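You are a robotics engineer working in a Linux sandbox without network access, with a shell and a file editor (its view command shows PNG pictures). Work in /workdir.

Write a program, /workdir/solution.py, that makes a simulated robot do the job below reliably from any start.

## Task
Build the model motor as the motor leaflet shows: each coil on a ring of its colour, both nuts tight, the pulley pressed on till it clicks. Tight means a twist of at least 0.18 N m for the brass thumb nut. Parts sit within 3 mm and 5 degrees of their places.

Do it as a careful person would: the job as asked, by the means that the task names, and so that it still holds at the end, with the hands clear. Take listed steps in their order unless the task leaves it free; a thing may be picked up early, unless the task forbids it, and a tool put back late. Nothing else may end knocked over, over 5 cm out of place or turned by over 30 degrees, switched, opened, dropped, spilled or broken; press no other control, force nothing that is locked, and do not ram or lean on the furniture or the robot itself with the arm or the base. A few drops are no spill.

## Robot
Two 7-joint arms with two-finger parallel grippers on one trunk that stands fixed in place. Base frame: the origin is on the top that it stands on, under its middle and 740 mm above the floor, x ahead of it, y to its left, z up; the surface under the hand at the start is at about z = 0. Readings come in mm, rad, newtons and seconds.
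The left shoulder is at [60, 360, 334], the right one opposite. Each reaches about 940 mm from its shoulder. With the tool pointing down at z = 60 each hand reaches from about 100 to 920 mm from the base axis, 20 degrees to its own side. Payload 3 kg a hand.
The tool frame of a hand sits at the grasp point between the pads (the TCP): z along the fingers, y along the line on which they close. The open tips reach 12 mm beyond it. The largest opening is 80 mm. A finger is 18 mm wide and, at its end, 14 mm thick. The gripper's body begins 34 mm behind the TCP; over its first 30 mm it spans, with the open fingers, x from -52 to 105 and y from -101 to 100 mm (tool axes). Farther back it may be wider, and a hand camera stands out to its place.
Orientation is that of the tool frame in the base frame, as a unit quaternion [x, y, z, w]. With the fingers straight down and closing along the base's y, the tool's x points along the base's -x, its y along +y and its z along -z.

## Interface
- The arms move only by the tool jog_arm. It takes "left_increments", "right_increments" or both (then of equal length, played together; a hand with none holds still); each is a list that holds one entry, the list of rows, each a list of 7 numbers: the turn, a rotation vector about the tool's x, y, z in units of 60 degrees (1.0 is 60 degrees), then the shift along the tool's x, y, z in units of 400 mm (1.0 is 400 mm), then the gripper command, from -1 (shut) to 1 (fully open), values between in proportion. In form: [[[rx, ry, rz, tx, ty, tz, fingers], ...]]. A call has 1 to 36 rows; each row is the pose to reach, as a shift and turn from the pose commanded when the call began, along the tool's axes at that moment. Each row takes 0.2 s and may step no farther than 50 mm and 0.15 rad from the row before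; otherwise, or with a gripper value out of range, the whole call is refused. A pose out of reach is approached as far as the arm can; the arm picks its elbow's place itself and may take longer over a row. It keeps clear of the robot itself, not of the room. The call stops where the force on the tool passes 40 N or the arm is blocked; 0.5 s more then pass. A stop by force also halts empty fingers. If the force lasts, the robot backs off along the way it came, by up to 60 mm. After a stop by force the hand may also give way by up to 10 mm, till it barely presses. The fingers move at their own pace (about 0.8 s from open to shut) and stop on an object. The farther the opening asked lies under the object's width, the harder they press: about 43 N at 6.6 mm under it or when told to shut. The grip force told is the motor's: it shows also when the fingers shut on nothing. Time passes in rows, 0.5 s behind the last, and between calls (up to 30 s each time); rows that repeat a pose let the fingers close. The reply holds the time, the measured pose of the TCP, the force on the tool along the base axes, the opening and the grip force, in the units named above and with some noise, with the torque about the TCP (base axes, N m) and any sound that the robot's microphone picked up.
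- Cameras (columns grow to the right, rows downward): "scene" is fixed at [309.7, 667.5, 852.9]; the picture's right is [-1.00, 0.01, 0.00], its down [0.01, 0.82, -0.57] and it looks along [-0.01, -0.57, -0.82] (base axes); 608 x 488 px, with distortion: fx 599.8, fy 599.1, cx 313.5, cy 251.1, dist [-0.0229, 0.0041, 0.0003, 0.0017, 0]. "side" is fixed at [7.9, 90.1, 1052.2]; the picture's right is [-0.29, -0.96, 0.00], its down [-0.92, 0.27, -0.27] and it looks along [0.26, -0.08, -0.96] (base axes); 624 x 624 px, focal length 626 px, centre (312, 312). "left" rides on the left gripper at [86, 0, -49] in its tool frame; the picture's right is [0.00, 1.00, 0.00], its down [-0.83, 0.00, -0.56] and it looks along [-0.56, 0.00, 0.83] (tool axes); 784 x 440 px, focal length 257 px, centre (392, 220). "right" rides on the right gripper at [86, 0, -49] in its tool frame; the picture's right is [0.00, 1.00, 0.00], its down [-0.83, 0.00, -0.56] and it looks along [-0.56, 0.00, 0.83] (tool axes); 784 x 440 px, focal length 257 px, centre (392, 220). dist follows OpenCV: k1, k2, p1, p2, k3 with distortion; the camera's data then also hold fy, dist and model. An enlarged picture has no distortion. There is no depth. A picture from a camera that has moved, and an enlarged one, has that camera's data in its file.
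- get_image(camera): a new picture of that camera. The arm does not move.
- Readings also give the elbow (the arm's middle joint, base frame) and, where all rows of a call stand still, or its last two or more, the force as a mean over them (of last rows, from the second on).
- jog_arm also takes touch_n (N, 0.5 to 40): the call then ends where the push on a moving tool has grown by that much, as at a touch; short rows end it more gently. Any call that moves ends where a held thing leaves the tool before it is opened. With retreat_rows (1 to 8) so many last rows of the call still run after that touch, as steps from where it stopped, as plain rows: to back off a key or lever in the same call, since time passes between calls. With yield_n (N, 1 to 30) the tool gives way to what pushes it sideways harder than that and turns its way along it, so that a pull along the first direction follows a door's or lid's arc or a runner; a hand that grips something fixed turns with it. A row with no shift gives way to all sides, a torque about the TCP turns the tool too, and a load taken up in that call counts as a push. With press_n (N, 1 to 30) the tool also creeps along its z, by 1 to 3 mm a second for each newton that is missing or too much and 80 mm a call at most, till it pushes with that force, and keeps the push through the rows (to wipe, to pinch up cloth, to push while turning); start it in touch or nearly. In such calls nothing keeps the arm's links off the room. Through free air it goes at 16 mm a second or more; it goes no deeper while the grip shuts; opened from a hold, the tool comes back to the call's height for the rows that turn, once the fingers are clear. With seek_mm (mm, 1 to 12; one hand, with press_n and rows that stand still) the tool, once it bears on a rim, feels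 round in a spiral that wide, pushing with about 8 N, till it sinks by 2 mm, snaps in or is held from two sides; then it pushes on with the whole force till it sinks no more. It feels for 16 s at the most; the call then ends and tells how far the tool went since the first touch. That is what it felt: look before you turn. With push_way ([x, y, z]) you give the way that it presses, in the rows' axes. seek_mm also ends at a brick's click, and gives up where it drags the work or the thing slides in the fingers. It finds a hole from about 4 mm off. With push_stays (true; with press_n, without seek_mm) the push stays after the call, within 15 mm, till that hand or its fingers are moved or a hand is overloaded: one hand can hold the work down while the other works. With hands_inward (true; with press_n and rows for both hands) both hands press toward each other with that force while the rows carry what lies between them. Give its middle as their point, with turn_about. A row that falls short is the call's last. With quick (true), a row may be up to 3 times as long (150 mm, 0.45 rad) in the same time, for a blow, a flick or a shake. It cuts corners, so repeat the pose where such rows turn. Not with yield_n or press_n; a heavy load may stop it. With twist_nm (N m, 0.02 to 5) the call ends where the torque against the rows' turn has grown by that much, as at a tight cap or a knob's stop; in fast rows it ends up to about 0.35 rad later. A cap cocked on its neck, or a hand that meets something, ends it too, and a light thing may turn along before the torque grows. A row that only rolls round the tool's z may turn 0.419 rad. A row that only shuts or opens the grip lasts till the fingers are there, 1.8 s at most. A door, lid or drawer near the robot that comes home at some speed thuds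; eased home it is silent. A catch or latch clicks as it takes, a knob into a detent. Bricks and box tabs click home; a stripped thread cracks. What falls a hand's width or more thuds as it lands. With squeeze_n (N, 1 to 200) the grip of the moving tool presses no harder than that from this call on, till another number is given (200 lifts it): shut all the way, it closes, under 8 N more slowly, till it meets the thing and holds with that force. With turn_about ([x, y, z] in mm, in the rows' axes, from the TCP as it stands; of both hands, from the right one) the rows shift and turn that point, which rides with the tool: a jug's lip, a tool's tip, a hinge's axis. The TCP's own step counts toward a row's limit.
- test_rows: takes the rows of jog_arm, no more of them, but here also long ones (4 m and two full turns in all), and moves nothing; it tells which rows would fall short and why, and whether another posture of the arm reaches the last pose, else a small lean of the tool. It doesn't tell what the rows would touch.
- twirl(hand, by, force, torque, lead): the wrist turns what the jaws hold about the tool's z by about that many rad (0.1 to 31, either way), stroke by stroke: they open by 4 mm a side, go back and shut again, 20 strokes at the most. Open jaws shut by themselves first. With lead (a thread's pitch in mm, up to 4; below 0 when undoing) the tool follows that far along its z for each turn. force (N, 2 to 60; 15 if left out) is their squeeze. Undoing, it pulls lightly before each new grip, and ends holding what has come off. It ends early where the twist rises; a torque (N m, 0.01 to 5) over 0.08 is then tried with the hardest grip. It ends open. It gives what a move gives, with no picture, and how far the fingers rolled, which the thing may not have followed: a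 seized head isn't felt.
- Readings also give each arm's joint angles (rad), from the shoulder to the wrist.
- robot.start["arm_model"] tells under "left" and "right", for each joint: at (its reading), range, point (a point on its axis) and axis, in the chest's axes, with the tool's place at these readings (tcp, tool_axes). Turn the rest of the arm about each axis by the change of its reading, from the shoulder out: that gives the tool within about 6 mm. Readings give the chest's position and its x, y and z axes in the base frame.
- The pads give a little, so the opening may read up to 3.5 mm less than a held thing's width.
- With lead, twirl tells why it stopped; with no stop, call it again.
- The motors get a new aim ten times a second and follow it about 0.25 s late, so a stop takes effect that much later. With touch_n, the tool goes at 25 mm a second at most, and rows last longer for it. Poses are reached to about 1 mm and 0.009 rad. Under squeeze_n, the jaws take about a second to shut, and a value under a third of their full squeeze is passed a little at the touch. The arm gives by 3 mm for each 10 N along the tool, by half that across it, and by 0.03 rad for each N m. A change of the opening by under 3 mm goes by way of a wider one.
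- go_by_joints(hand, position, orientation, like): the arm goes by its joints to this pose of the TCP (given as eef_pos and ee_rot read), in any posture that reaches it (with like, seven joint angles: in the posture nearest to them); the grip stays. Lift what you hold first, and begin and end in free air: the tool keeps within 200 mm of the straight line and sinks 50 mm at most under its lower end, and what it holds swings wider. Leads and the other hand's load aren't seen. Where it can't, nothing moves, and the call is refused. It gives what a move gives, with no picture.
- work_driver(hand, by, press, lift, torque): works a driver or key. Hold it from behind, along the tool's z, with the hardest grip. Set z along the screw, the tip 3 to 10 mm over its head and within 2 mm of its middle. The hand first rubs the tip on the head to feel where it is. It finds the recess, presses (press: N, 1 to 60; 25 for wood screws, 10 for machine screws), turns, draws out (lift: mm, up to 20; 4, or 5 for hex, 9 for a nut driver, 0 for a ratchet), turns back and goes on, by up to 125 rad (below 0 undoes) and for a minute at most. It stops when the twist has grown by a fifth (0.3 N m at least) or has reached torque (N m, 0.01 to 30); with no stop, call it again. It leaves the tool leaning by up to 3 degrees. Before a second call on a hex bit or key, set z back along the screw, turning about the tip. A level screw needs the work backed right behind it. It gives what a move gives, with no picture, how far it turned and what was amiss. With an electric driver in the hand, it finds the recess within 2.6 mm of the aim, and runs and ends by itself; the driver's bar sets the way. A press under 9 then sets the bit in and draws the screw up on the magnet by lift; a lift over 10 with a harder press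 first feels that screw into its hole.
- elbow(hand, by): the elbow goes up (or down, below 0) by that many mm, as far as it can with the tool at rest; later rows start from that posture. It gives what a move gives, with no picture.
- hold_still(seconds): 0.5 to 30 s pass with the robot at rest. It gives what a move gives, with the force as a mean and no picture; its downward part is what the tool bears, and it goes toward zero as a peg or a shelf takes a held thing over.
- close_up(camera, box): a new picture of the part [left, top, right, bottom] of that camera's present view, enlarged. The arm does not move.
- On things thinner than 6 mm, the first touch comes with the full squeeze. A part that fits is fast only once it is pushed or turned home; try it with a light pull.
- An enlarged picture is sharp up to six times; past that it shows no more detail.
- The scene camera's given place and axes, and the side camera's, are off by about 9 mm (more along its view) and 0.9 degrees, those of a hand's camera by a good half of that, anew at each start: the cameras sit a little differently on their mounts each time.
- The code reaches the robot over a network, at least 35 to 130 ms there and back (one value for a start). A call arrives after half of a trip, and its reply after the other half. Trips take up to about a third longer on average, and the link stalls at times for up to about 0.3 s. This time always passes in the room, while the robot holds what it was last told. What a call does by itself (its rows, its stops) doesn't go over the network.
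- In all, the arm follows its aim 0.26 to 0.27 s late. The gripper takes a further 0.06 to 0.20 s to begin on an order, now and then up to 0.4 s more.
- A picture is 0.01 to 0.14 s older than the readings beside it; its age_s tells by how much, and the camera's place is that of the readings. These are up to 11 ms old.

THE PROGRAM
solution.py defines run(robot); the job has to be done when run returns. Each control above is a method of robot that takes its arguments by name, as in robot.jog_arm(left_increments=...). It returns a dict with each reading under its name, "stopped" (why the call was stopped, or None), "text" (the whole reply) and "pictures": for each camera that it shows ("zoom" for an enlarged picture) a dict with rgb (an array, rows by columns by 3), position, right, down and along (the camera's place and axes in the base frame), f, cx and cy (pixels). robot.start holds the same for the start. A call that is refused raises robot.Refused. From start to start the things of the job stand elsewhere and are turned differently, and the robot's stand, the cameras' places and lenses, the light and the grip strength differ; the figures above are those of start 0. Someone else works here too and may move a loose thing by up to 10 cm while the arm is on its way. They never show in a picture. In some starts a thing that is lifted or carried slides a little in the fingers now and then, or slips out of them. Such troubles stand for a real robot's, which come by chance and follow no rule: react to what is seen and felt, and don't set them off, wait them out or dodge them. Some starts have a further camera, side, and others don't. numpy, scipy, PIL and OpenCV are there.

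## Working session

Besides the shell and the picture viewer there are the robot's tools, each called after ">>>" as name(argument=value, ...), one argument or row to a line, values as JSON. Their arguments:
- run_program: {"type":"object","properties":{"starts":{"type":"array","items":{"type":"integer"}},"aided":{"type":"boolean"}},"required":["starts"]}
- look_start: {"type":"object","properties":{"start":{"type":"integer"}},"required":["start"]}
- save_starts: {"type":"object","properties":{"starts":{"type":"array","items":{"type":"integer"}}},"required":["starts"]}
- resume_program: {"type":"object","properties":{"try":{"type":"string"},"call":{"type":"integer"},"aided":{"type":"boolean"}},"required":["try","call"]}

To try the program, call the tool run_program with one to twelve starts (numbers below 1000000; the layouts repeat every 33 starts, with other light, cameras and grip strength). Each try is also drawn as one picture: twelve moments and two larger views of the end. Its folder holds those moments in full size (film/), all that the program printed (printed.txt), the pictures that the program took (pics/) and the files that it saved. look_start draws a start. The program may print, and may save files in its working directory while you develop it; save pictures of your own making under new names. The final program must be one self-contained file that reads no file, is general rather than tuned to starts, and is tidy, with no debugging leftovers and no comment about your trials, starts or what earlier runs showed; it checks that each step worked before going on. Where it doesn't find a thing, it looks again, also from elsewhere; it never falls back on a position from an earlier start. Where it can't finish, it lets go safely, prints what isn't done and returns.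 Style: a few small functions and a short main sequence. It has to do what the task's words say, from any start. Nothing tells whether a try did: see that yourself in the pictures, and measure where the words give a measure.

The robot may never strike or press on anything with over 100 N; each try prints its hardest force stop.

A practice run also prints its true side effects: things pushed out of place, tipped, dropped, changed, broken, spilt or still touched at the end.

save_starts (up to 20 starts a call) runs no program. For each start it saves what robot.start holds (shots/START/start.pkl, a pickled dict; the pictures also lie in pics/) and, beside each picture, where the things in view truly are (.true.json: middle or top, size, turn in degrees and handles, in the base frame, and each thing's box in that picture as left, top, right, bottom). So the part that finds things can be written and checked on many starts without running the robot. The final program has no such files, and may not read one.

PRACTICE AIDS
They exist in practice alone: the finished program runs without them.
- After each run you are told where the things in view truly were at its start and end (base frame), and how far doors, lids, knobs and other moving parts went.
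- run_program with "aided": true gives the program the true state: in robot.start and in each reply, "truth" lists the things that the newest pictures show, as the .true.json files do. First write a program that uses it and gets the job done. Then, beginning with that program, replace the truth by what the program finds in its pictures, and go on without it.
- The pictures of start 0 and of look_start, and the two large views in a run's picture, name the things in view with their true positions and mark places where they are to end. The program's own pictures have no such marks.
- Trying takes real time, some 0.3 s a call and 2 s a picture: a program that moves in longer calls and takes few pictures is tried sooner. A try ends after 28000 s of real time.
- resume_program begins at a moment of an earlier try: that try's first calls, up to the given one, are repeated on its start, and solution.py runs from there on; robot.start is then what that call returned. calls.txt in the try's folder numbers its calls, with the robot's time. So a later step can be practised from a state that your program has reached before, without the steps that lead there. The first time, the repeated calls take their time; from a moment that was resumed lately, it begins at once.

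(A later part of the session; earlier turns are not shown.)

```bash
cd /workdir && cat src/a_head.py src/b_kit.py src/c_arm.py
```

```text
"""Builds the model motor of the leaflet with two arms, guided by the hand cameras and by touch.

Lengths are in mm and the base frame, unless said otherwise. A pose is a position and a rotation matrix.
"""
from collections import Counter
from dataclasses import dataclass, field, replace
from functools import cache, cached_property
from itertools import product

import cv2
import numpy as np
from scipy.ndimage import gaussian_filter1d, map_coordinates
from scipy.spatial import KDTree
from scipy.spatial.distance import cdist
from scipy.spatial.transform import Rotation

UP = np.array([0.0, 0.0, 1.0])


class Trouble(Exception):
    """A step did not work."""


def unit(v):
    return v / (np.linalg.norm(v, axis=-1, keepdims=True) + 1e-12)


def turn(axis, degrees):
    return Rotation.from_euler(axis, degrees, degrees=True).as_matrix()


def spin(vector):
    return Rotation.from_rotvec(vector).as_matrix()


def swing(a, b):
    """The shortest rotation that takes direction a to direction b."""
    return Rotation.align_vectors([b], [a])[0].as_matrix()


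def angle(a, b):
    return np.degrees(np.arccos(np.clip(np.dot(unit(a), unit(b)), -1, 1)))


def gap(a, b):
    """The distance between two points as seen from above."""
    return np.linalg.norm((np.asarray(a) - b)[..., :2], axis=-1)


def pointing(yaw, tilt=0.0):
    """Fingers down, turned about the vertical, then leant so that the camera rises."""
    return turn("z", yaw) @ np.diag([-1.0, 1.0, -1.0]) @ turn("y", tilt)


def ring(radius, count):
    t = np.linspace(0, 2 * np.pi, count, endpoint=False)
    return radius * np.stack([np.cos(t), np.sin(t), 0 * t], 1)

def line(a, b):
    """Points along a line, each with the stretch of line that it stands for."""
    a, b = np.array(a, float), np.array(b, float)
    count = int(np.linalg.norm(b - a) ** 0.6) + 1
    return np.c_[a + (np.arange(count)[:, None] + 0.5) / count * (b - a), np.tile((b - a) / count, (count, 1))]


def grid(centre, reach, step):
    """Points on a level plane about a centre."""
    x, y = (np.arange(-(r // step), r // step + 1) * step for r in np.broadcast_to(reach, 2))
    return centre + np.stack(np.meshgrid(x, y, [0.0]), -1).reshape(-1, 3)


# ---------------------------------------------------------------- the kit

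CORES = ring(44, 6)
STUDS = np.array([[0.0, 85.0, 0.0], [0.0, -85.0, 0.0]])
SLAB_TOP = 20.0  # of the motor's base plate and of the wooden stand


@dataclass(frozen=True)
class Shape:
    """Upright rods (x, y, radius, bottom, top), blocks (half x, half y, bottom, top), round edges (x, y, radius, z)."""
    rods: tuple = ()
    blocks: tuple = ()
    circles: tuple = ()

    def __add__(self, other):
        return Shape(self.rods + other.rods, self.blocks + other.blocks, self.circles + other.circles)

    def at(self, *places):
        """The shape at each of some places; blocks only change their height."""
        return Shape(tuple((a + x, b + y, r, low + z, top + z) for x, y, z in places for a, b, r, low, top in self.rods),
                     tuple((a, b, low + z, top + z) for x, y, z in places for a, b, low, top in self.blocks),
                     tuple((a + x, b + y, r, c + z) for x, y, z in places for a, b, r, c in self.circles))

    @cached_property
    def height(self):
        return max(solid[-1] for solid in self.rods + self.blocks)

    @cached_property
    def skin(self):
        """Points all over the surface."""
        points = []
        for x, y, radius, bottom, top in self.rods:
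            for z in np.linspace(bottom, top, int((top - bottom) / 7) + 2):
                points.append(ring(radius, max(8, int(radius * 1.3))) + [x, y, z])
            points += [ring(r, int(r) + 1) + [x, y, top] for r in np.arange(0, radius - 4, 8)]
        for a, b, bottom, top in self.blocks:
            face = np.array(list(product(np.linspace(-a, a, int(a / 4) + 1), np.linspace(-b, b, int(b / 4) + 1), [0])))
            rim = face[(abs(face[:, 0]) == a) | (abs(face[:, 1]) == b)]
            points += [face + top * UP, rim + (bottom + top) / 2 * UP, rim + bottom * UP]
        return np.vstack(points)

    @cached_property
    def rims(self):
        """The sharp edges, in the form that line gives."""
        parts = []
        for x, y, radius, z in self.circles:
            points = ring(radius, int(7 * radius ** 0.5))
            parts.append(np.c_[points + [x, y, z], np.cross(UP, points) * 2 * np.pi / len(points)])
        for a, b, *levels in self.blocks:
            corners = [(a, b), (-a, b), (-a, -b), (a, -b), (a, b)]
            parts += [line((*p, z), (*q, z)) for p, q in zip(corners, corners[1:]) for z in levels]
        return np.vstack(parts)


def turned(*profile):
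    """A round shape, from the corners (radius, z) of its profile."""
    rods = tuple((0, 0, max(r, s), z, top) for (r, z), (s, top) in zip(profile, profile[1:]) if top > z)
    return Shape(rods, (), tuple((0, 0, *corner) for corner in profile))


def block(half_x, half_y, top):
    return Shape(blocks=((half_x, half_y, 0, top),))


@dataclass(eq=False)
class Kind:
    """What is known of one kind of thing."""
    name: str
    shape: Shape
    tints: tuple = ()  # the tints that show within reach of its middle, each with at least that share
    reach: float = 0.0
    share: float = 0.3
    tilts: tuple = (0, 90)  # in which it can rest; with one over 90 among them, its two ends differ
    width: float = 0.0  # between the pads
    waist: float = 0.0  # where on its axis it is gripped
    ledge: float = 0.0  # the finger tips stay this far over its foot

    @property
    def small(self):
        return 0 < self.reach < 18 and not self.shape.blocks

    @property
    def reversible(self):
        return max(self.tilts) <= 90


BOBBIN = turned((5.4, 0.9), (6.3, 0), (15, 0.35), (15, 2.3), (14.2, 2.8), (14.2, 21.3), (15, 21.5), (15, 23.5), (6.3, 24),
                (5.4, 23.1))
COILS = {tint: Kind(f"{tint} coil", BOBBIN, (tint,), 15, 0.1, width=30, waist=12, ledge=12)
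         for tint in ("red", "yellow", "blue")}
BUSH = Kind("bush", turned((4.2, 1), (5.4, 0), (6.8, 0), (7.8, 1), (7.8, 8), (11.8, 8), (11.8, 17), (10.9, 18), (5.4, 18),
                           (4.2, 17)), ("bronze",), 12, tilts=(0, 63, 90, 180), width=24, waist=13, ledge=9.5)
NUT = Kind("nut", turned((3.2, 1), (4.3, 0), (7, 0), (7, 4), (13, 4), (13, 14), (12, 15), (4.3, 15), (3.2, 14)),
           ("yellow",), 13, tilts=(0, 90, 180), width=26, waist=9.5, ledge=5)
PULLEY = Kind("pulley", turned((3.1, 1), (4.2, 0), (17, 0), (17, 3), (13, 3), (13, 13), (17, 13), (17, 16), (4.2, 16),
                               (3.1, 15)), ("orange",), 17, width=34, waist=8, ledge=1.5)
SPACER = Kind("spacer", turned((4.1, 0), (8, 0.25), (8, 59.75), (4.1, 60)), width=16, waist=49)
ROTOR = Kind("rotor", turned((4, 0), (4, 16), (11, 16), (11, 37), (58, 37), (58, 43), (11, 43), (11, 63), (4, 63),
                             (4, 92), (3, 92), (3, 103), (2, 104)),
             ("red", "green"), 54, 0.02, (0, 34, 132), width=8, waist=82)
BRIDGE = Kind("bridge", block(16, 100, 10) + turned((8.2, 10)) + turned((3.8, 10)).at(*STUDS),
              ("green",), 16, 0.4, (0,), width=32, waist=5, ledge=1.5)
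PLATE = Kind("base plate", block(75, 105, SLAB_TOP) + turned((8, 19.6)) + turned((3, 20), (3, 100)).at(*STUDS)
             + turned((18.3, 20), (13.1, 20), (5, 20), (5, 44), (3.5, 46)).at(*CORES), tuple(COILS), 62, 0.012, (0,))
STAND = Kind("stand", block(94, 94, SLAB_TOP), ("wood",), 90, 0.4, (0,))
PARTS = [ROTOR, BRIDGE, PULLEY] + 2 * [*COILS.values(), BUSH, NUT, SPACER]


@dataclass(eq=False)
class Thing:
    """A thing at a pose; its origin is the middle of its foot when it stands as in the leaflet."""
    kind: Kind
    pos: np.ndarray
    rot: np.ndarray = field(default_factory=lambda: np.eye(3))
    score: float = 0.0  # how well the last pictures bore it out

    @property
    def shape(self):
        return self.kind.shape

    @property
    def axis(self):
        return self.rot[:, 2]

    @property
    def middle(self):
        return self.at(self.shape.height / 2 * UP)

    @property
    def skin(self):
        return self.at(self.shape.skin)

    def at(self, points):
        return self.pos + np.asarray(points, float) @ self.rot.T

    def moved(self, pos, rot=np.eye(3)):
        """The same thing, carried by a frame that goes from the origin to this pose."""
        return replace(self, pos=pos + rot @ self.pos, rot=rot @ self.rot)

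    def within(self, pos, rot):
        """The same thing, given in the frame that has this pose."""
        return self.moved(-rot.T @ pos, rot.T)

    def reversed(self):
        return replace(self, pos=self.at(self.shape.height * UP), rot=self.rot @ turn("x", 180))

    def covers(self, points):
        """Which points lie over or under its first block."""
        return (abs((points - self.pos) @ self.rot)[..., :2] < self.shape.blocks[0][:2]).all(-1)



# ---------------------------------------------------------------- arms and hands

PAD = np.array([0.0, 0.0, 3.0])  # the pads' middle in the tool frame


@cache
def hand_boxes(opening):
    """The hand as boxes (low corners, high corners) in the tool frame; the fingers and the body come first."""
    w, boxes = opening / 2, []
    for out, back, front in ((15, -6, 12), (21, -14, -6), (27, -34, -14)):
        boxes += [(-10, w, back, 10, w + out, front), (-10, -w - out, back, 10, -w, front)]
    boxes += [(-20, -102, -112, 20, 102, -34), (-32, -60, -112, 32, 60, -70), (-53, -17, -84, 0, 17, -45),
              (74, -16, -84, 109, 16, -48), (0, -8, -98, 80, 8, -68), (-47, -92, -150, 47, 92, -107)]
    boxes = np.array(boxes, float)
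    return boxes[:, :3], boxes[:, 3:]


def clearance(pos, rot, boxes, cloud, cap=30.0):
    """How far boxes carried at a pose keep from the points of a cloud; below 0 they reach into it."""
    low, high = boxes
    local = (cloud - pos) @ rot
    local = local[((local > low.min(0) - cap) & (local < high.max(0) + cap)).all(1)]
    over = np.maximum(low - local[:, None], local[:, None] - high)
    return (np.linalg.norm(np.maximum(over, 0), axis=2) + np.minimum(over.max(2), 0)).min(initial=cap)


def lowest(pos, rot, boxes):
    return pos[2] + np.minimum(boxes[0] * rot[2], boxes[1] * rot[2]).sum(1).min()


class Chain:
    """An arm's kinematics, for many postures at once."""

    def __init__(self, model, chest):
        self.zero = np.array(model["at"])
        self.low, self.high = np.array(model["range"]).T
        self.points, self.axes = np.array(model["point"]) + chest, unit(np.array(model["axis"]))
        self.tcp, self.tool = np.array(model["tcp"]) + chest, np.array(model["tool_axes"]).T
        self.shoulder = self.points[0]

    def forward(self, q):
        rot, shift, points, axes = np.tile(np.eye(3), (len(q), 1, 1)), 0.0, [], []
        for k in range(7):
            points.append(rot @ self.points[k] + shift)
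            axes.append(rot @ self.axes[k])
            rot = rot @ spin((q[:, k] - self.zero[k])[:, None] * self.axes[k])
            shift = points[-1] - rot @ self.points[k]
        return rot @ self.tcp + shift, rot @ self.tool, np.stack(points, 1), np.stack(axes, 1)

    def strain(self, q):
        """How far each joint is toward its stop, from -1 to 1."""
        return (2 * q - self.low - self.high) / (self.high - self.low)

    def solve(self, pos, rot, q, steps=40):
        """Postures near q for these poses, kept off the stops, and which of them reach."""
        for step in range(steps):
            now, facing, points, axes = self.forward(q)
            error = np.c_[(pos - now) / 300, Rotation.from_matrix(rot @ facing.transpose(0, 2, 1)).as_rotvec()]
            columns = np.concatenate([np.cross(axes, now[:, None] - points) / 300, axes], 2)
            jacobian = columns.transpose(0, 2, 1)
            inverse = columns @ np.linalg.inv(jacobian @ columns + 1e-3 * np.eye(6))
            ease = -0.2 * self.strain(q) ** 9 * (step < steps - 6)
            change = ease + (inverse @ (error[..., None] - jacobian @ ease[..., None]))[..., 0]
            change *= np.minimum(1, 0.4 / (abs(change).max(1, keepdims=True) + 1e-9))
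            q = np.clip(q + change, self.low + 0.03, self.high - 0.03)
        return q, np.linalg.norm(error, axis=1) < 0.006

    def seeds(self, pos):
        """Postures to search from: the elbow up or to either side, each with two rolls of the wrist."""
        away = pos - self.shoulder
        bearing = np.arctan2(away[:, 1], away[:, 0]) * np.sign(self.axes[0, 2])
        table = [(a, b, c, 2.4, d, e, roll) for roll in (-2.2, 0.6) for a, b, c, d, e in (
            (0, 0, 0, 0, 0.9), (-0.9, -0.8, 0.9, 0.7, 0.9), (0.9, -0.8, -0.9, -0.7, 0.9))]
        return np.array(table)[None] + bearing[:, None, None] * np.eye(7)[0]


class Hand:
    """One arm with its gripper and camera, and the last readings of them."""

    def __init__(self, robot, side):
        self.robot, self.side = robot, side
        self.chain = Chain(robot.start["arm_model"][side], np.array(robot.start["chest position"]))
        self.mount = np.zeros(6)  # the camera's shift and turn from its given place
        self.white = np.ones(3)
        self.held = None  # the held thing, in the tool frame
        self.opening = 80.0
        self.read(robot.start)

    def read(self, reply, aim=None):
        """Takes in a reply; aim is the pose last commanded, where that is known."""
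        self.pos = np.array(reply[f"{self.side}_eef_pos"])
        self.rot = Rotation.from_quat(reply[f"{self.side}_ee_rot"]).as_matrix()
        self.q = np.array(reply[f"{self.side}_joint angles"])
        self.force = np.array(reply[f"{self.side}_contact_force"])
        self.width = reply[f"{self.side}_width"]
        self.aim = aim if aim and np.linalg.norm(aim[0] - self.pos) < 5 else (self.pos, self.rot)
        if self.held and (self.width < self.held.kind.width - 5 or "left the tool" in str(reply["stopped"])):
            self.held = None
            raise Trouble("it slipped out of the fingers")
        return reply

    def rows(self, pos, rot, step=40.0, rest=0):
        shift = self.aim[1].T @ (pos - self.aim[0])
        twist = Rotation.from_matrix(self.aim[1].T @ rot).as_rotvec()
        count = int(min(max(np.linalg.norm(shift) / step, np.linalg.norm(twist) / 0.14) + 1, 36 - rest))
        parts = np.minimum(np.arange(1, count + rest + 1) / count, 1)
        rows = [[*(t * twist / np.radians(60)), *(t * shift / 400), self.opening / 40 - 1] for t in parts]
        return {f"{self.side}_increments": [np.array(rows).tolist()]}

    def jog(self, pos=None, rot=None, step=40.0, rest=0, **options):
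        """Goes straight to a pose; what is left out of it stays as it is."""
        start = self.aim[0]
        pos, rot = start if pos is None else pos, self.aim[1] if rot is None else rot
        reply = self.robot.jog_arm(**self.rows(pos, rot, step, rest), **options)
        if "press_n" in options or "yield_n" in options:
            return self.read(reply)
        if reply["stopped"]:
            way = unit(pos - start)
            pos = start + way * np.dot(reply[f"{self.side}_eef_pos"] - start, way)
        return self.read(reply, (pos, rot))

    def may_reach(self, pos, rot):
        return "no clear posture" not in str(self.robot.test_rows(**self.rows(pos, rot)))

    def can_jog(self, pos, rot):
        return f"{self.side} hand would fall short" not in str(self.robot.test_rows(**self.rows(pos, rot)))

    def fingers(self, opening, **options):
        self.opening = float(np.clip(opening, 0, 80))
        return self.jog(**options)

    def ease(self, pos, rot):
        """Goes to a pose slowly; nothing should be in the way."""
        if self.jog(pos, rot, step=10, touch_n=8)["stopped"] and np.linalg.norm(self.pos - pos) > 3:
            raise Trouble("the hand met something on its way")

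    def release(self, spare=10.0):
        if self.held:
            width, self.held = self.held.kind.width, None
            self.fingers(width + spare)

    def go(self, pos, rot, q=None):
        """Goes to a pose by the joints, which is also the most exact way; False if the robot refuses."""
        try:
            reply = self.robot.go_by_joints(hand=self.side, position=pos.tolist(),
                                            orientation=Rotation.from_matrix(rot).as_quat().tolist(),
                                            like=(self.q if q is None else q).tolist())
        except self.robot.Refused:
            return False
        if self.read(reply, (pos, rot))["stopped"]:
            raise Trouble("the arm met something on its way")
        return np.linalg.norm(self.pos - pos) < 8

    def boxes(self):
        """The hand and what it holds, as boxes."""
        low, high = hand_boxes(self.width)
        if self.held:
            points = self.held.skin
            low, high = np.vstack([low, points.min(0)]), np.vstack([high, points.max(0)])
        return low, high
```

```bash
cd /workdir && cat src/d_plan.py src/e_see.py
```

```text
# ---------------------------------------------------------------- planning moves

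@dataclass(eq=False)
class Plan:
    """A working pose of a hand, the place over it from which it is approached, and the posture there."""
    hand: Hand
    pos: np.ndarray
    rot: np.ndarray
    over: np.ndarray
    cost: float = 0.0
    q: np.ndarray = None
    opening: float = 80.0  # of the fingers, at its widest
    thing: Thing = None  # that it takes, or is to put in place
    held: Thing = None  # the same in the tool frame
    stroke: np.ndarray = None  # by which it pushes a thing

    def apart(self, other):
        """How much two plans for one thing differ, in mm and degrees together."""
        return (np.linalg.norm(self.pos - other.pos) + 40 * np.linalg.norm(self.rot - other.rot)
                + 0.5 * angle(self.held.axis, other.held.axis))

    def room(self, cloud):
        """How far the hand keeps from a cloud on its way in."""
        return min(clearance(pos, self.rot, hand_boxes(self.opening), cloud) for pos in np.linspace(self.pos, self.over, 3))

    def resembles(self, other):
        return self.hand is other.hand and (abs(self.q - other.q) < [0.15] * 6 + [1.0]).all()


def robot_cloud(hands):
    """The robot's own fixed parts: the mast, and the arms' pedestals and shoulders."""
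    mast = Shape(((0, 0, 50, 0, 110), (-30, 0, 35, 110, 500), (25, 0, 35, 70, 125)))
    pedestal = Shape(((-35, 0, 95, 0, 30), (0, 0, 88, 0, 270), (0, 0, 120, 270, 400)))
    return np.vstack([mast.skin] + [pedestal.skin + hand.chain.shoulder * [1, 1, 0] for hand in hands])


def arm_clearance(joints, cloud, cap=30.0):
    """How far the wrist and the forearm keep from a cloud and from the other arm, given the joints' points."""
    balls = np.array([joints[5], (joints[5] + joints[6]) / 2, 0.7 * joints[5] + 0.3 * joints[3], joints[3]])
    near = cloud[cloud[:, 2] > balls[:, 2].min() - 90]
    return min((cdist(near, balls) - 60).min(initial=cap), cdist(balls, joints[:1] * [1, -1, 1]).min() - 210)


def with_room(plans, cloud, least=0.5):
    """Those plans that leave the hand room on its way in, with the lack of room added to their cost."""
    plans = [plan for plan in plans if lowest(plan.pos, plan.rot, hand_boxes(plan.opening)) > 0.8]
    if plans:
        cloud = cloud[KDTree([plan.pos[:2] for plan in plans]).query(cloud[:, :2])[0] < 220]
    rooms = [plan.room(cloud) for plan in plans]
    return [replace(plan, cost=plan.cost + 60 / (room + 3)) for plan, room in zip(plans, rooms) if room >= least]


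def reachable(plans, cloud, roll_room=0.0):
    """Those plans that their arm reaches, each with its best posture; the cheapest first."""
    found = []
    for hand in {plan.hand for plan in plans}:
        own, chain = [plan for plan in plans if plan.hand is hand], hand.chain
        seeds = chain.seeds(np.array([plan.pos for plan in own]))
        each = seeds.shape[1]
        pos, rot, over = (np.repeat([getattr(p, key) for p in own], each, 0) for key in ("pos", "rot", "over"))
        q, good = chain.solve(pos, rot, seeds.reshape(-1, 7))
        q_over, good_over = chain.solve(over, rot, q, steps=16)
        strain = np.maximum(abs(chain.strain(q)), abs(chain.strain(q_over)))
        strain[:, 6] += roll_room
        cost = (8 * (strain ** 12).sum(1) + 2 * abs(q[:, 2]) + 2 * abs(q[:, 4]) + 0.4 * abs(q_over - hand.q).max(1)
                + 2 * abs(q_over - q).max(1))
        cost[~(good & good_over)] = np.inf
        joints, joints_over = chain.forward(q)[2], chain.forward(q_over)[2]
        for k, plan in enumerate(own):
            pick = k * each + cost[k * each:(k + 1) * each].argmin()
            if np.isfinite(cost[pick]):
                room = min(arm_clearance(j[pick], cloud) for j in (joints, joints_over))
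                plan.q, plan.cost = q_over[pick], plan.cost + cost[pick] + 0.3 * (30 - room)
                found += [plan] if room > 0 else []
    return sorted(found, key=lambda plan: plan.cost)


def route_clearance(hand, postures, cloud):
    """The least room that the hand has when the joints go evenly from one posture to the next."""
    legs = [np.linspace(a, b, int(abs(b - a).max() * 10) + 3)[1:-1] for a, b in zip(postures, postures[1:])]
    pos, rot, joints, _ = hand.chain.forward(np.vstack(legs))
    boxes = hand.boxes()
    return min(min(clearance(p, r, boxes, cloud), lowest(p, r, boxes), arm_clearance(j, cloud) + 10)
               for p, r, j in zip(pos, rot, joints))


def steadied(hand, start, end, depth=3):
    """The stops after start, with more put in where the joints' even way would swing wide or tip a held thing."""
    chain, q, middle = hand.chain, (start[2] + end[2])[None] / 2, (start[0] + end[0]) / 2
    (pos,), (rot,), _, _ = chain.forward(q)
    up = unit(start[1][2] + end[1][2])
    if not depth or (np.linalg.norm(pos - middle) < 45 and abs(start[2] - end[2])[:6].max() < 1.0
                     and angle(rot[2], up) < (7 if hand.held else 20)):
        return [end]
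    places, upright = np.linspace(middle, [*pos[:2], middle[2]], 6), swing(rot @ up, UP) @ rot
    postures, good = chain.solve(places, upright[None], q.repeat(6, 0), steps=16)
    good &= gap(places, chain.shoulder) > min(gap(start[0], chain.shoulder), gap(end[0], chain.shoulder), 400) - 20
    stop = (places[good][0], upright, postures[good][0]) if good.any() else (pos, rot, q[0])
    return steadied(hand, start, stop, depth - 1) + steadied(hand, stop, end, depth - 1)


def routes(hand, goal):
    """Ways to a goal (position, rotation, posture) as lists of such stops: the direct one, then ever higher ones."""
    start = hand.pos, hand.rot, hand.q
    for level, ahead in product((0, 150, 200, 260, 340, 420), (-np.inf, 370)):
        stops = [start]
        for pos, rot, q in (start, goal):
            raised = np.maximum(pos, [ahead if abs(pos[1]) < 600 else -np.inf, -np.inf, level])
            for outward in (0, 50, 100) if np.linalg.norm(raised - pos) > 20 else ():
                stop = raised + outward * unit((pos - hand.chain.shoulder) * [1, 1, 0])
                (posture,), (good,) = hand.chain.solve(stop[None], rot[None], q[None], steps=16)
                if good:
                    stops.append((stop, rot, posture))
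                    break
        yield [stop for leg in zip(stops, stops[1:] + [goal]) for stop in steadied(hand, *leg)]


def travel(plan, cloud):
    """Takes the hand to the place over a plan by the lowest way that is well clear; False if there is no way."""
    hand, ways = plan.hand, []
    ends = min(clearance(p, r, hand.boxes(), cloud) for p, r in ((hand.pos, hand.rot), (plan.over, plan.rot)))
    for stops in routes(hand, (plan.over, plan.rot, plan.q)):
        ways.append((route_clearance(hand, [hand.q] + [stop[2] for stop in stops], cloud), stops))
        if ways[-1][0] > min(22, ends - 3):
            break
    room, stops = max(ways, key=lambda way: way[0])
    if room <= min(22, ends - 3): log("   poor route", hand.side, hand.pos, plan.over, ends, [w[0] for w in ways], hand.q.round(2).tolist(), plan.q.round(2).tolist())
    return room > min(8, ends - 3) and all(hand.go(*stop) for stop in stops)

# ---------------------------------------------------------------- seeing: outlines against edges

FAINT = 0.05  # the contrast of an edge that counts half


class View:
    """A picture from a hand's camera."""

    def __init__(self, picture, hand):
        self.hand, self.rgb, self.f = hand, np.ascontiguousarray(picture["rgb"], np.uint8), picture["f"]
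        self.centre = np.array([picture["cx"], picture["cy"]]) - 0.5
        self.place = np.array(picture["position"], float)
        self.given = Rotation.from_matrix(np.transpose([picture[k] for k in ("right", "down", "along")])).as_matrix()
        self.tool, self.fingers = (hand.pos, hand.rot), [corners[:6] for corners in hand_boxes(hand.width)]
        self.fields = {}

    @property
    def eye(self):
        return self.place + self.given @ self.hand.mount[:3]

    @property
    def axes(self):
        return self.given @ spin(self.hand.mount[3:])

    @cached_property
    def hsv(self):
        return cv2.cvtColor((self.rgb / self.hand.white).astype(np.float32) / 255, cv2.COLOR_RGB2HSV)

    def project(self, points):
        local = (points - self.eye) @ self.axes
        return self.centre + self.f * local[..., :2] / np.maximum(local[..., 2:], 1)

    def rays(self, pixels):
        flat = (pixels - self.centre) / self.f
        return np.concatenate([flat, np.ones_like(flat[..., :1])], -1) @ self.axes.T

    def inside(self, pixels):
        return ((pixels > 3) & (pixels < np.array(self.rgb.shape[1::-1]) - 4)).all(-1)

    def shows(self, points):
        """Which points are in the picture and not behind the fingers."""
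        pos, rot = self.tool
        return self.inside(self.project(points)) & ~behind_boxes((points - pos) @ rot, (self.eye - pos) @ rot,
                                                                 *self.fingers)

    def clear(self):
        """The picture's pixels that the fingers leave free."""
        mask = np.ones(self.rgb.shape[:2], np.uint8)
        for low, high in zip(*self.fingers):
            corners = np.array(list(product(*zip(low - 3, high + 3)))) @ self.tool[1].T + self.tool[0]
            cv2.fillConvexPoly(mask, cv2.convexHull(self.project(corners).astype(np.int32)), 0)
        return mask

    def pixel(self, point):
        """The size of a pixel at a point."""
        return max((point - self.eye) @ self.axes[:, 2], 1) / self.f

    def shrink(self, point, size):
        """The factor by which to shrink the picture for pixels of about that size at a point."""
        return 2 ** (np.clip(round(2 * np.log2(size / self.pixel(point))), 0, 8) / 2)

    def edges(self, shrink):
        """Each pixel's contrast, and the contrast times the cosine and the sine of twice its direction."""
        if shrink not in self.fields:
            image = cv2.resize(self.rgb, None, fx=1 / shrink, fy=1 / shrink, interpolation=cv2.INTER_AREA)
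            image = cv2.GaussianBlur(image.astype(np.float32), (0, 0), 0.6)
            logs = np.log(image + 25)
            logs -= 0.7 * logs.mean(2, keepdims=True)  # colour counts more than shade
            x, y = (cv2.Scharr(logs, -1, *way) / 10 for way in ((1, 0), (0, 1)))
            xx, yy, xy = (x * x).sum(2), (y * y).sum(2), (x * y).sum(2)
            strength = np.sqrt(xx + yy) + 1e-6
            self.fields[shrink] = np.dstack([strength, (xx - yy) / strength, 2 * xy / strength])
        return self.fields[shrink]

    def across(self, pixels, normals, shrink):
        """The contrast at pixels, and how much of it runs along the normals (from -1 to 1)."""
        field = sample(self.edges(shrink), (pixels + 0.5) / shrink - 0.5)
        x, y = normals[..., 0], normals[..., 1]
        return field[..., 0], (field[..., 1] * (x * x - y * y) + field[..., 2] * 2 * x * y) / (field[..., 0] + 1e-9)


def white_of(views):
    """A camera's colour cast, from the bright, pale surfaces that it saw."""
    pixels = np.vstack([view.rgb[::8, ::8].reshape(-1, 3) for view in views]) + 1.0
    pixels = pixels[pixels.max(1) < 250]
    pale = pixels[pixels.min(1) > np.percentile(pixels.min(1), 65)]
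    return np.median(pale / pale.mean(1, keepdims=True), 0)


def sample(image, pixels):
    return cv2.remap(image, pixels.astype(np.float32), None, cv2.INTER_LINEAR)


def behind_boxes(points, eye, low, high):
    a, b = ((bound - points[:, None]) / (eye - points + 1e-9)[:, None] for bound in (low, high))
    return (np.maximum(np.minimum(a, b).max(2), 0) < np.minimum(np.maximum(a, b).min(2), 1)).any(1)


def behind(points, eye, thing):
    """Which points a thing hides from an eye."""
    points, eye = (points - thing.pos) @ thing.rot, (eye - thing.pos) @ thing.rot
    hidden = np.zeros(len(points), bool)
    if thing.shape.rods:
        rods, way = np.array(thing.shape.rods, float), (eye - points + 1e-9)[:, None]
        off, flat = points[:, None, :2] - rods[:, :2], (way[..., :2] ** 2).sum(2)
        middle = -(off * way[..., :2]).sum(2) / flat
        half = np.sqrt(np.maximum(middle ** 2 - ((off ** 2).sum(2) - (rods[:, 2] - 0.1) ** 2) / flat, 0))
        a, b = ((z - points[:, 2:]) / way[..., 2] for z in (rods[:, 3] + 0.1, rods[:, 4] - 0.1))
        enter, leave = np.maximum(middle - half, np.minimum(a, b)), np.minimum(middle + half, np.maximum(a, b))
        hidden |= (np.maximum(enter, 0) < np.minimum(leave, 1)).any(1)
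    for x, y, bottom, top in thing.shape.blocks:
        hidden |= behind_boxes(points, eye, np.array([[-x, -y, bottom]]) + 0.1, np.array([[x, y, top]]) - 0.1)
    return hidden


def outline(thing, view, screens=()):
    """The edges that a thing should show in a view: their points, their normals in the picture, their lengths there."""
    eye, parts = (view.eye - thing.pos) @ thing.rot, [thing.shape.rims]
    for x, y, radius, bottom, top in thing.shape.rods:
        bearing, reach = np.arctan2(eye[1] - y, eye[0] - x), gap(eye, np.array([x, y, 0]))
        for side in (-1, 1) if reach > radius and top - bottom > 4 else ():
            t = bearing + side * np.arccos(radius / reach)
            foot = x + radius * np.cos(t), y + radius * np.sin(t)
            parts.append(line((*foot, bottom), (*foot, top)))
    edges = np.vstack(parts)
    points, stretches = thing.at(edges[:, :3]), edges[:, 3:] @ thing.rot.T
    seen, raised = view.shows(points), points + 1.5 * unit(view.eye - points)
    for screen in (thing, *screens):
        seen &= ~behind(raised, view.eye, screen)
    along = view.project(points[seen] + stretches[seen] / 2) - view.project(points[seen] - stretches[seen] / 2)
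    return points[seen], unit(along)[:, ::-1] * [1, -1], np.linalg.norm(along, axis=1)


def agreement(thing, view, shifts, size, screens=()):
    """For each shift of a thing, how well a view's edges follow its outline; and the outline's length in mm."""
    points, normals, lengths = outline(thing, view, screens)
    if len(points) < 8:
        return np.zeros(len(shifts)), 0.0
    contrast, along = view.across(view.project(points + shifts[:, None]), normals, view.shrink(thing.middle, size))
    return (along * contrast / (contrast + FAINT)) @ lengths / lengths.sum(), lengths.sum() * view.pixel(thing.middle)


def misfits(thing, view, size, screens=()):
    """For the outline's points: how far off the nearest edge is (pixels), its weight, and the pull per mm of a shift."""
    points, normals, lengths = outline(thing, view, screens)
    if len(points) < 8:
        return np.zeros((0, 3)), np.zeros(0), np.zeros(0), np.zeros((0, 3))
    shrink, pixels, steps = view.shrink(thing.middle, size), view.project(points), np.arange(-3, 3.1, 0.5)
    contrast, along = view.across(pixels[:, None] + steps[:, None] * shrink * normals[:, None], normals[:, None], shrink)
    profile = gaussian_filter1d(contrast * np.maximum(along, 0), 1.0, axis=1, mode="nearest")
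    before, here, after = profile[:, :-2], profile[:, 1:-1], profile[:, 2:]
    merit = (here > before) * (here >= after) * here / (here + FAINT) * np.exp(-steps[1:-1] ** 2 / 8)
    best = np.arange(len(points)), merit.argmax(1)
    offsets = steps[1:-1][best[1]] + 0.25 * (before - after)[best] / ((before - 2 * here + after)[best] - 1e-9)
    slope = np.c_[normals, -((pixels - view.centre) / view.f * normals).sum(1)] @ view.axes.T
    pull = slope * view.f / shrink / ((points - view.eye) @ view.axes[:, 2:])
    return points, np.clip(offsets, -3, 3), merit[best] * np.minimum(lengths / shrink / 3, 1), pull


def robust_step(jacobian, offsets, weights, give, gone):
    """The change that best removes offsets, where each unknown may give so much and has gone so far already."""
    change, stiffness = np.zeros(len(give)), 1 / (np.asarray(give, float) + 1e-6) ** 2
    for spread in (1.5, 0.8, 0.5, 0.4):
        weighted = jacobian.T * weights / (1 + ((offsets - jacobian @ change) / spread) ** 2)
        change = np.linalg.solve(weighted @ jacobian + np.diag(stiffness), weighted @ offsets - stiffness * gone)
    return change


def fit(thing, views, give, sizes, axes=np.eye(3), screens=()):
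    """A thing moved onto the views' edges; give is how far it may shift along and turn about the axes (mm, rad)."""
    thing, gone = replace(thing), np.zeros(6)
    for size in sizes:
        points, offsets, weights, pull = map(np.concatenate, zip(*[misfits(thing, v, size, screens) for v in views]))
        middle = thing.middle
        jacobian = np.c_[pull @ axes, np.cross(points - middle, pull) @ axes]
        change = robust_step(jacobian, offsets, weights, give, gone)
        gone, twist = gone + change, spin(axes @ change[3:])
        thing.pos, thing.rot = middle + axes @ change[:3] + twist @ (thing.pos - middle), twist @ thing.rot
    scores, lengths = np.transpose([np.hstack(agreement(thing, v, np.zeros((1, 3)), sizes[-1], screens)) for v in views])
    thing.score = scores @ lengths / (lengths.sum() + 10)
    return thing
```

```bash
cd /workdir && cat src/f_map.py src/g_find.py
```

```text
# ---------------------------------------------------------------- seeing: the heights of the surroundings

CELL, CORNER, CELLS = 8.0, np.array([-160.0, -1000.0]), (115, 250)
FLOOR = -740.0


def texture(view):
    """A picture's fine pattern at even contrast, blank where the fingers are."""
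    image = cv2.GaussianBlur(np.log(view.rgb.mean(2, dtype=np.float32) + 30), (0, 0), 0.6)
    fine = image - cv2.GaussianBlur(image, (0, 0), 2.5)
    return fine / np.sqrt(cv2.GaussianBlur(fine ** 2, (0, 0), 2.5) + 0.015 ** 2) * view.clear()


def level_map(view, z):
    """The matrix that takes (x, y, 1) on a level plane to a view's pixels."""
    lens = np.array([[view.f, 0, view.centre[0]], [0, view.f, view.centre[1]], [0, 0, 1]])
    return lens @ view.axes.T @ np.c_[np.eye(3)[:, :2], z * UP - view.eye]


def matched_points(view, others, patterns):
    """The points (in the camera's axes) at which a view's pattern is found again in others from the same height."""
    levels = view.eye[2] - 1 / np.linspace(1 / (view.eye[2] + 20), 1 / (view.eye[2] - 300), 110)
    best, found = np.zeros((2, *patterns[view][::2, ::2].shape), np.float32)
    for z in (FLOOR, *levels):
        back, likeness = np.linalg.inv(level_map(view, z)), []
        for other in others:
            warped = cv2.warpPerspective(patterns[other], level_map(other, z) @ back, view.rgb.shape[1::-1],
                                         flags=cv2.INTER_LINEAR | cv2.WARP_INVERSE_MAP)
            likeness.append(cv2.GaussianBlur(cv2.pyrDown(patterns[view] * warped), (0, 0), 1.0))
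        score = (np.sum(likeness, 0) - np.min(likeness, 0)) / (len(others) - 1)
        found[score > best], best = z, np.maximum(best, score)
    contrast = view.edges(1)[..., 0]
    on_edge = (contrast > 0.6 * cv2.dilate(contrast, np.ones((9, 9), np.uint8)))[::2, ::2]
    rows, columns = np.nonzero((best > 0.36) & on_edge & (found > FLOOR))
    rays = view.rays(2.0 * np.c_[columns, rows])
    return rays * ((found[rows, columns] - view.eye[2]) / rays[:, 2])[:, None] @ view.axes


def relief(views):
    """For each of a row of views, the points in space that it shares with its neighbours."""
    patterns = {view: texture(view) for view in views}
    return {view: matched_points(view, sorted(views, key=lambda v: abs(v.eye[1] - view.eye[1]))[1:5], patterns)
            for view in views}


def agreed_points(reliefs):
    """The raised points that at least three views found, in the base frame."""
    clouds = [view.eye + points @ view.axes.T for view, points in reliefs.items()]
    clouds = [cloud[cloud[:, 2] > 12] for cloud in clouds]
    points = np.vstack(clouds)
    votes = sum(np.isfinite(KDTree(cloud).query(points, distance_upper_bound=5)[0]) for cloud in clouds)
    return points[votes >= 3]


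def obstacles(points, things):
    """A cloud for all that stands about, from seen points; what these show of known things is left out."""
    for thing in things:
        points = points[KDTree(thing.skin).query(points)[0] > 14]
    cells = ((points[:, :2] - CORNER) // CELL).astype(int)
    inside = ((cells >= 0) & (cells < CELLS)).all(1)
    tops, counts = np.zeros((2, *CELLS), np.float32)
    np.maximum.at(tops, tuple(cells[inside].T), points[inside, 2])
    np.add.at(counts, tuple(cells[inside].T), 1)
    tops[cv2.blur(counts, (3, 3)) < 1] = 0
    tops = cv2.morphologyEx(tops, cv2.MORPH_CLOSE, np.ones((5, 5), np.uint8))
    _, islands, sizes, _ = cv2.connectedComponentsWithStats((tops > 0).astype(np.uint8))
    tops[sizes[islands, cv2.CC_STAT_AREA] < 40] = 0
    ahead = int((350 - CORNER[0]) / CELL)  # the plain tops and the backs of tall things out there do not show
    tall = np.where(tops[ahead:] > 190, tops[ahead:] + 40, 0)
    tops[ahead:] = np.maximum(tops[ahead:], cv2.dilate(tall, np.ones((9, 1), np.uint8), anchor=(0, 8)))
    sides = cv2.erode(tops, np.ones((3, 3), np.uint8))
    return np.array([(*(CORNER + CELL * (np.array(cell) + 0.5)), z) for cell in zip(*np.nonzero(tops))
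                     for z in np.arange(tops[cell], min(sides[cell] + 8, tops[cell] - 1), -14)]).reshape(-1, 3)


# ---------------------------------------------------------------- seeing: finding things

# From which hue to which, and the least saturation.
TINTS = {"red": (-14, 11, 0.35), "orange": (12, 24, 0.5), "bronze": (20, 34, 0.58), "wood": (26, 38, 0.38),
         "yellow": (33, 60, 0.38), "green": (120, 147, 0.38), "blue": (214, 240, 0.3), "copper": (8, 30, 0.4)}
SURE = 0.48  # the score from which a thing counts as seen


def tinted(hsv, tint):
    low, high, least = TINTS[tint]
    return ((hsv[..., 0] - low) % 360 < high - low) & (hsv[..., 1] > least) & (hsv[..., 2] > 0.06)


def colours(view, points):
    columns, rows = view.project(points[view.shows(points)]).round().astype(int).T
    return view.hsv[rows, columns]


def likely(kind, view, places):
    """Those places that are in view and have the tints of a kind about them."""
    lift = min(0.8 * kind.shape.height, 45 if kind is ROTOR else SLAB_TOP) * UP
    places = places[view.inside(view.project(places + lift))]
    for tint in kind.tints:
        if len(places):
            side = int(2 * kind.reach / view.pixel(places.mean(0) + lift)) + 1
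            near = cv2.blur(tinted(view.hsv, tint).astype(np.float32), (side, side))
            places = places[map_coordinates(near, view.project(places + lift).T[::-1], order=0) > kind.share]
    return places


def resting(kind, tilts):
    """The ways in which a kind can lie on a level surface at some tilts, with its middle over the origin."""
    poses = []
    for tilt in tilts:
        step = 6 if kind.shape.blocks else 15 if tilt % 180 else 360
        for yaw in range(0, 180 if kind.reversible else 360, step):
            thing = Thing(kind, np.zeros(3), turn("z", yaw) @ turn("y", tilt))
            poses.append(thing.moved(-np.r_[thing.middle[:2], thing.skin[:, 2].min()]))
    return poses


def best(things):
    return max(things, key=lambda thing: thing.score)


def nearest(views, thing, count):
    return sorted(views, key=lambda view: gap(view.eye, thing.pos))[:count]


def apart(things, least):
    """The best things, without those that lie near a better one."""
    kept = []
    for thing in sorted(things, key=lambda thing: -thing.score):
        if all(gap(thing.middle, other.middle) > least for other in kept):
            kept.append(thing)
    return kept


def guesses(poses, view, places, size, screens):
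    """The poses and places at which a thing's outline follows a view's edges best."""
    side = max(view.eye[2] / 7, 25)
    patches = np.unique(places // [side, side, 5], axis=0, return_inverse=True)[1].ravel()
    for patch in np.unique(patches):
        own = places[patches == patch]
        scores = np.array([agreement(pose.moved(own.mean(0)), view, own - own.mean(0), size, screens)[0]
                           for pose in poses])
        while scores.max() > 0.22:
            pose, place = np.unravel_index(scores.argmax(), scores.shape)
            yield replace(poses[pose].moved(own[place]), score=scores.max())
            scores[:, gap(own, own[place]) < 20] = 0


def overlap(thing, view):
    """How well a thing covers the patch of its tint, from 0 to 1."""
    points = grid(thing.middle, thing.kind.reach + 9, max(1.2, thing.kind.reach / 20))
    points = points[view.shows(points) & (gap(points, thing.middle) < thing.kind.reach + 9)]
    covered, hsv = behind(points + 50 * unit(points - view.eye), view.eye, thing), colours(view, points)
    patch = tinted(hsv, thing.kind.tints[0])
    if patch.sum() < 20:
        return 0.0
    patch |= tinted(hsv, "copper") & (thing.shape is BOBBIN)
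    return (covered & patch).sum() / (covered | patch).sum()


def scales(thing, views, size):
    """Pixel sizes to fit at, from size down to the finest that the views give."""
    finest = max(0.3, min(view.pixel(thing.middle) for view in views))
    return [*np.geomspace(max(size, finest), finest, 4), finest]


def settled(thing, views, size, screens=()):
    """A resting thing, fitted to views from a guess that is good to about size."""
    loose = thing.kind is ROTOR
    thing = fit(thing, views, [8, 8, 0.1 + 3 * loose, 0.1 * loose, 0.1 * loose, 0.2], scales(thing, views, size),
                screens=screens)
    if thing.kind.small or thing.kind is STAND:
        thing.score = (thing.score + np.mean([overlap(thing, view) for view in views])) / 2
    return thing


def placed(thing, view, shifts, screens=()):
    """A thing at that one of some shifts at which its outline follows a view's edges best."""
    scores = agreement(thing, view, shifts, 1.0, screens)[0]
    return replace(thing.moved(shifts[scores.argmax()]), score=scores.max())


def examined(kind, place, views, screens):
    """The small thing that lies within about 10 mm of a place, in the resting pose that suits the views best."""
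    rough = [placed(pose.moved(place), views[0], grid(np.zeros(3), 10, 1), screens) for pose in resting(kind, kind.tilts)]
    for pose in rough:
        pose.score += overlap(pose, views[0]) + (abs(pose.axis[2]) > 0.9)
    return best(settled(pose, views, 1.2, screens) for pose in sorted(rough, key=lambda pose: -pose.score)[:5])


def search(kind, views, places, count=1, screens=()):
    """The things of a kind that views show at some places, the best first; places lie on a grid of 2 mm."""
    size, found = 2.0 if kind.small or kind is SPACER else 4.0, []
    places = places[((places[:, :2] - places[:1, :2]) % size < 1).all(1)]
    for tilt in kind.tilts[:1 if kind.small else None]:
        poses, rough = resting(kind, [tilt]), []
        for view in views:
            own = places[abs(places[:, 1] - view.eye[1]) < (110 if len(views) > 4 else np.inf)]
            rough += guesses(poses, view, likely(kind, view, own), size, screens)
        for thing in apart(rough, 10)[:4 + 2 * count if kind.tints else 30]:
            own = nearest([view for view in views if view.shows(thing.middle[None])[0]], thing, 6)
            own = [view for view in own if view.hand is own[0].hand][:3]
            if own:
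                found.append(examined(kind, thing.pos, own, screens) if kind.small else settled(thing, own, size, screens))
        found = apart([thing for thing in found if thing.score > SURE], 15)
        if sum(thing.score > SURE + 0.15 for thing in found) >= count:
            break
    return found


def calibrate(plate, views, size):
    """Fits the mount of one hand's camera, and the plate's place, to its views of the plate."""
    hand, gone = views[0].hand, np.r_[np.zeros(6), views[0].hand.mount]
    for size in np.geomspace(size, 0.35, 9):
        rows = []
        for view in views:
            points, offsets, weights, pull = misfits(plate, view, size)
            rows.append(np.c_[pull, np.cross(points - plate.pos, pull), -pull @ view.axes,
                              -np.cross(points - view.eye, pull) @ view.axes, offsets, weights])
        rows = np.vstack(rows)
        change = robust_step(rows[:, :12], rows[:, 12], rows[:, 13], [50, 50, 0, 0, 0, 0.2] + [4] * 3 + [0.008] * 3, gone)
        gone = gone + change
        plate, hand.mount = replace(plate, pos=plate.pos + change[:3], rot=spin(change[3:6]) @ plate.rot), gone[6:]
    return fit(plate, views, np.zeros(6), [0.35])
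```

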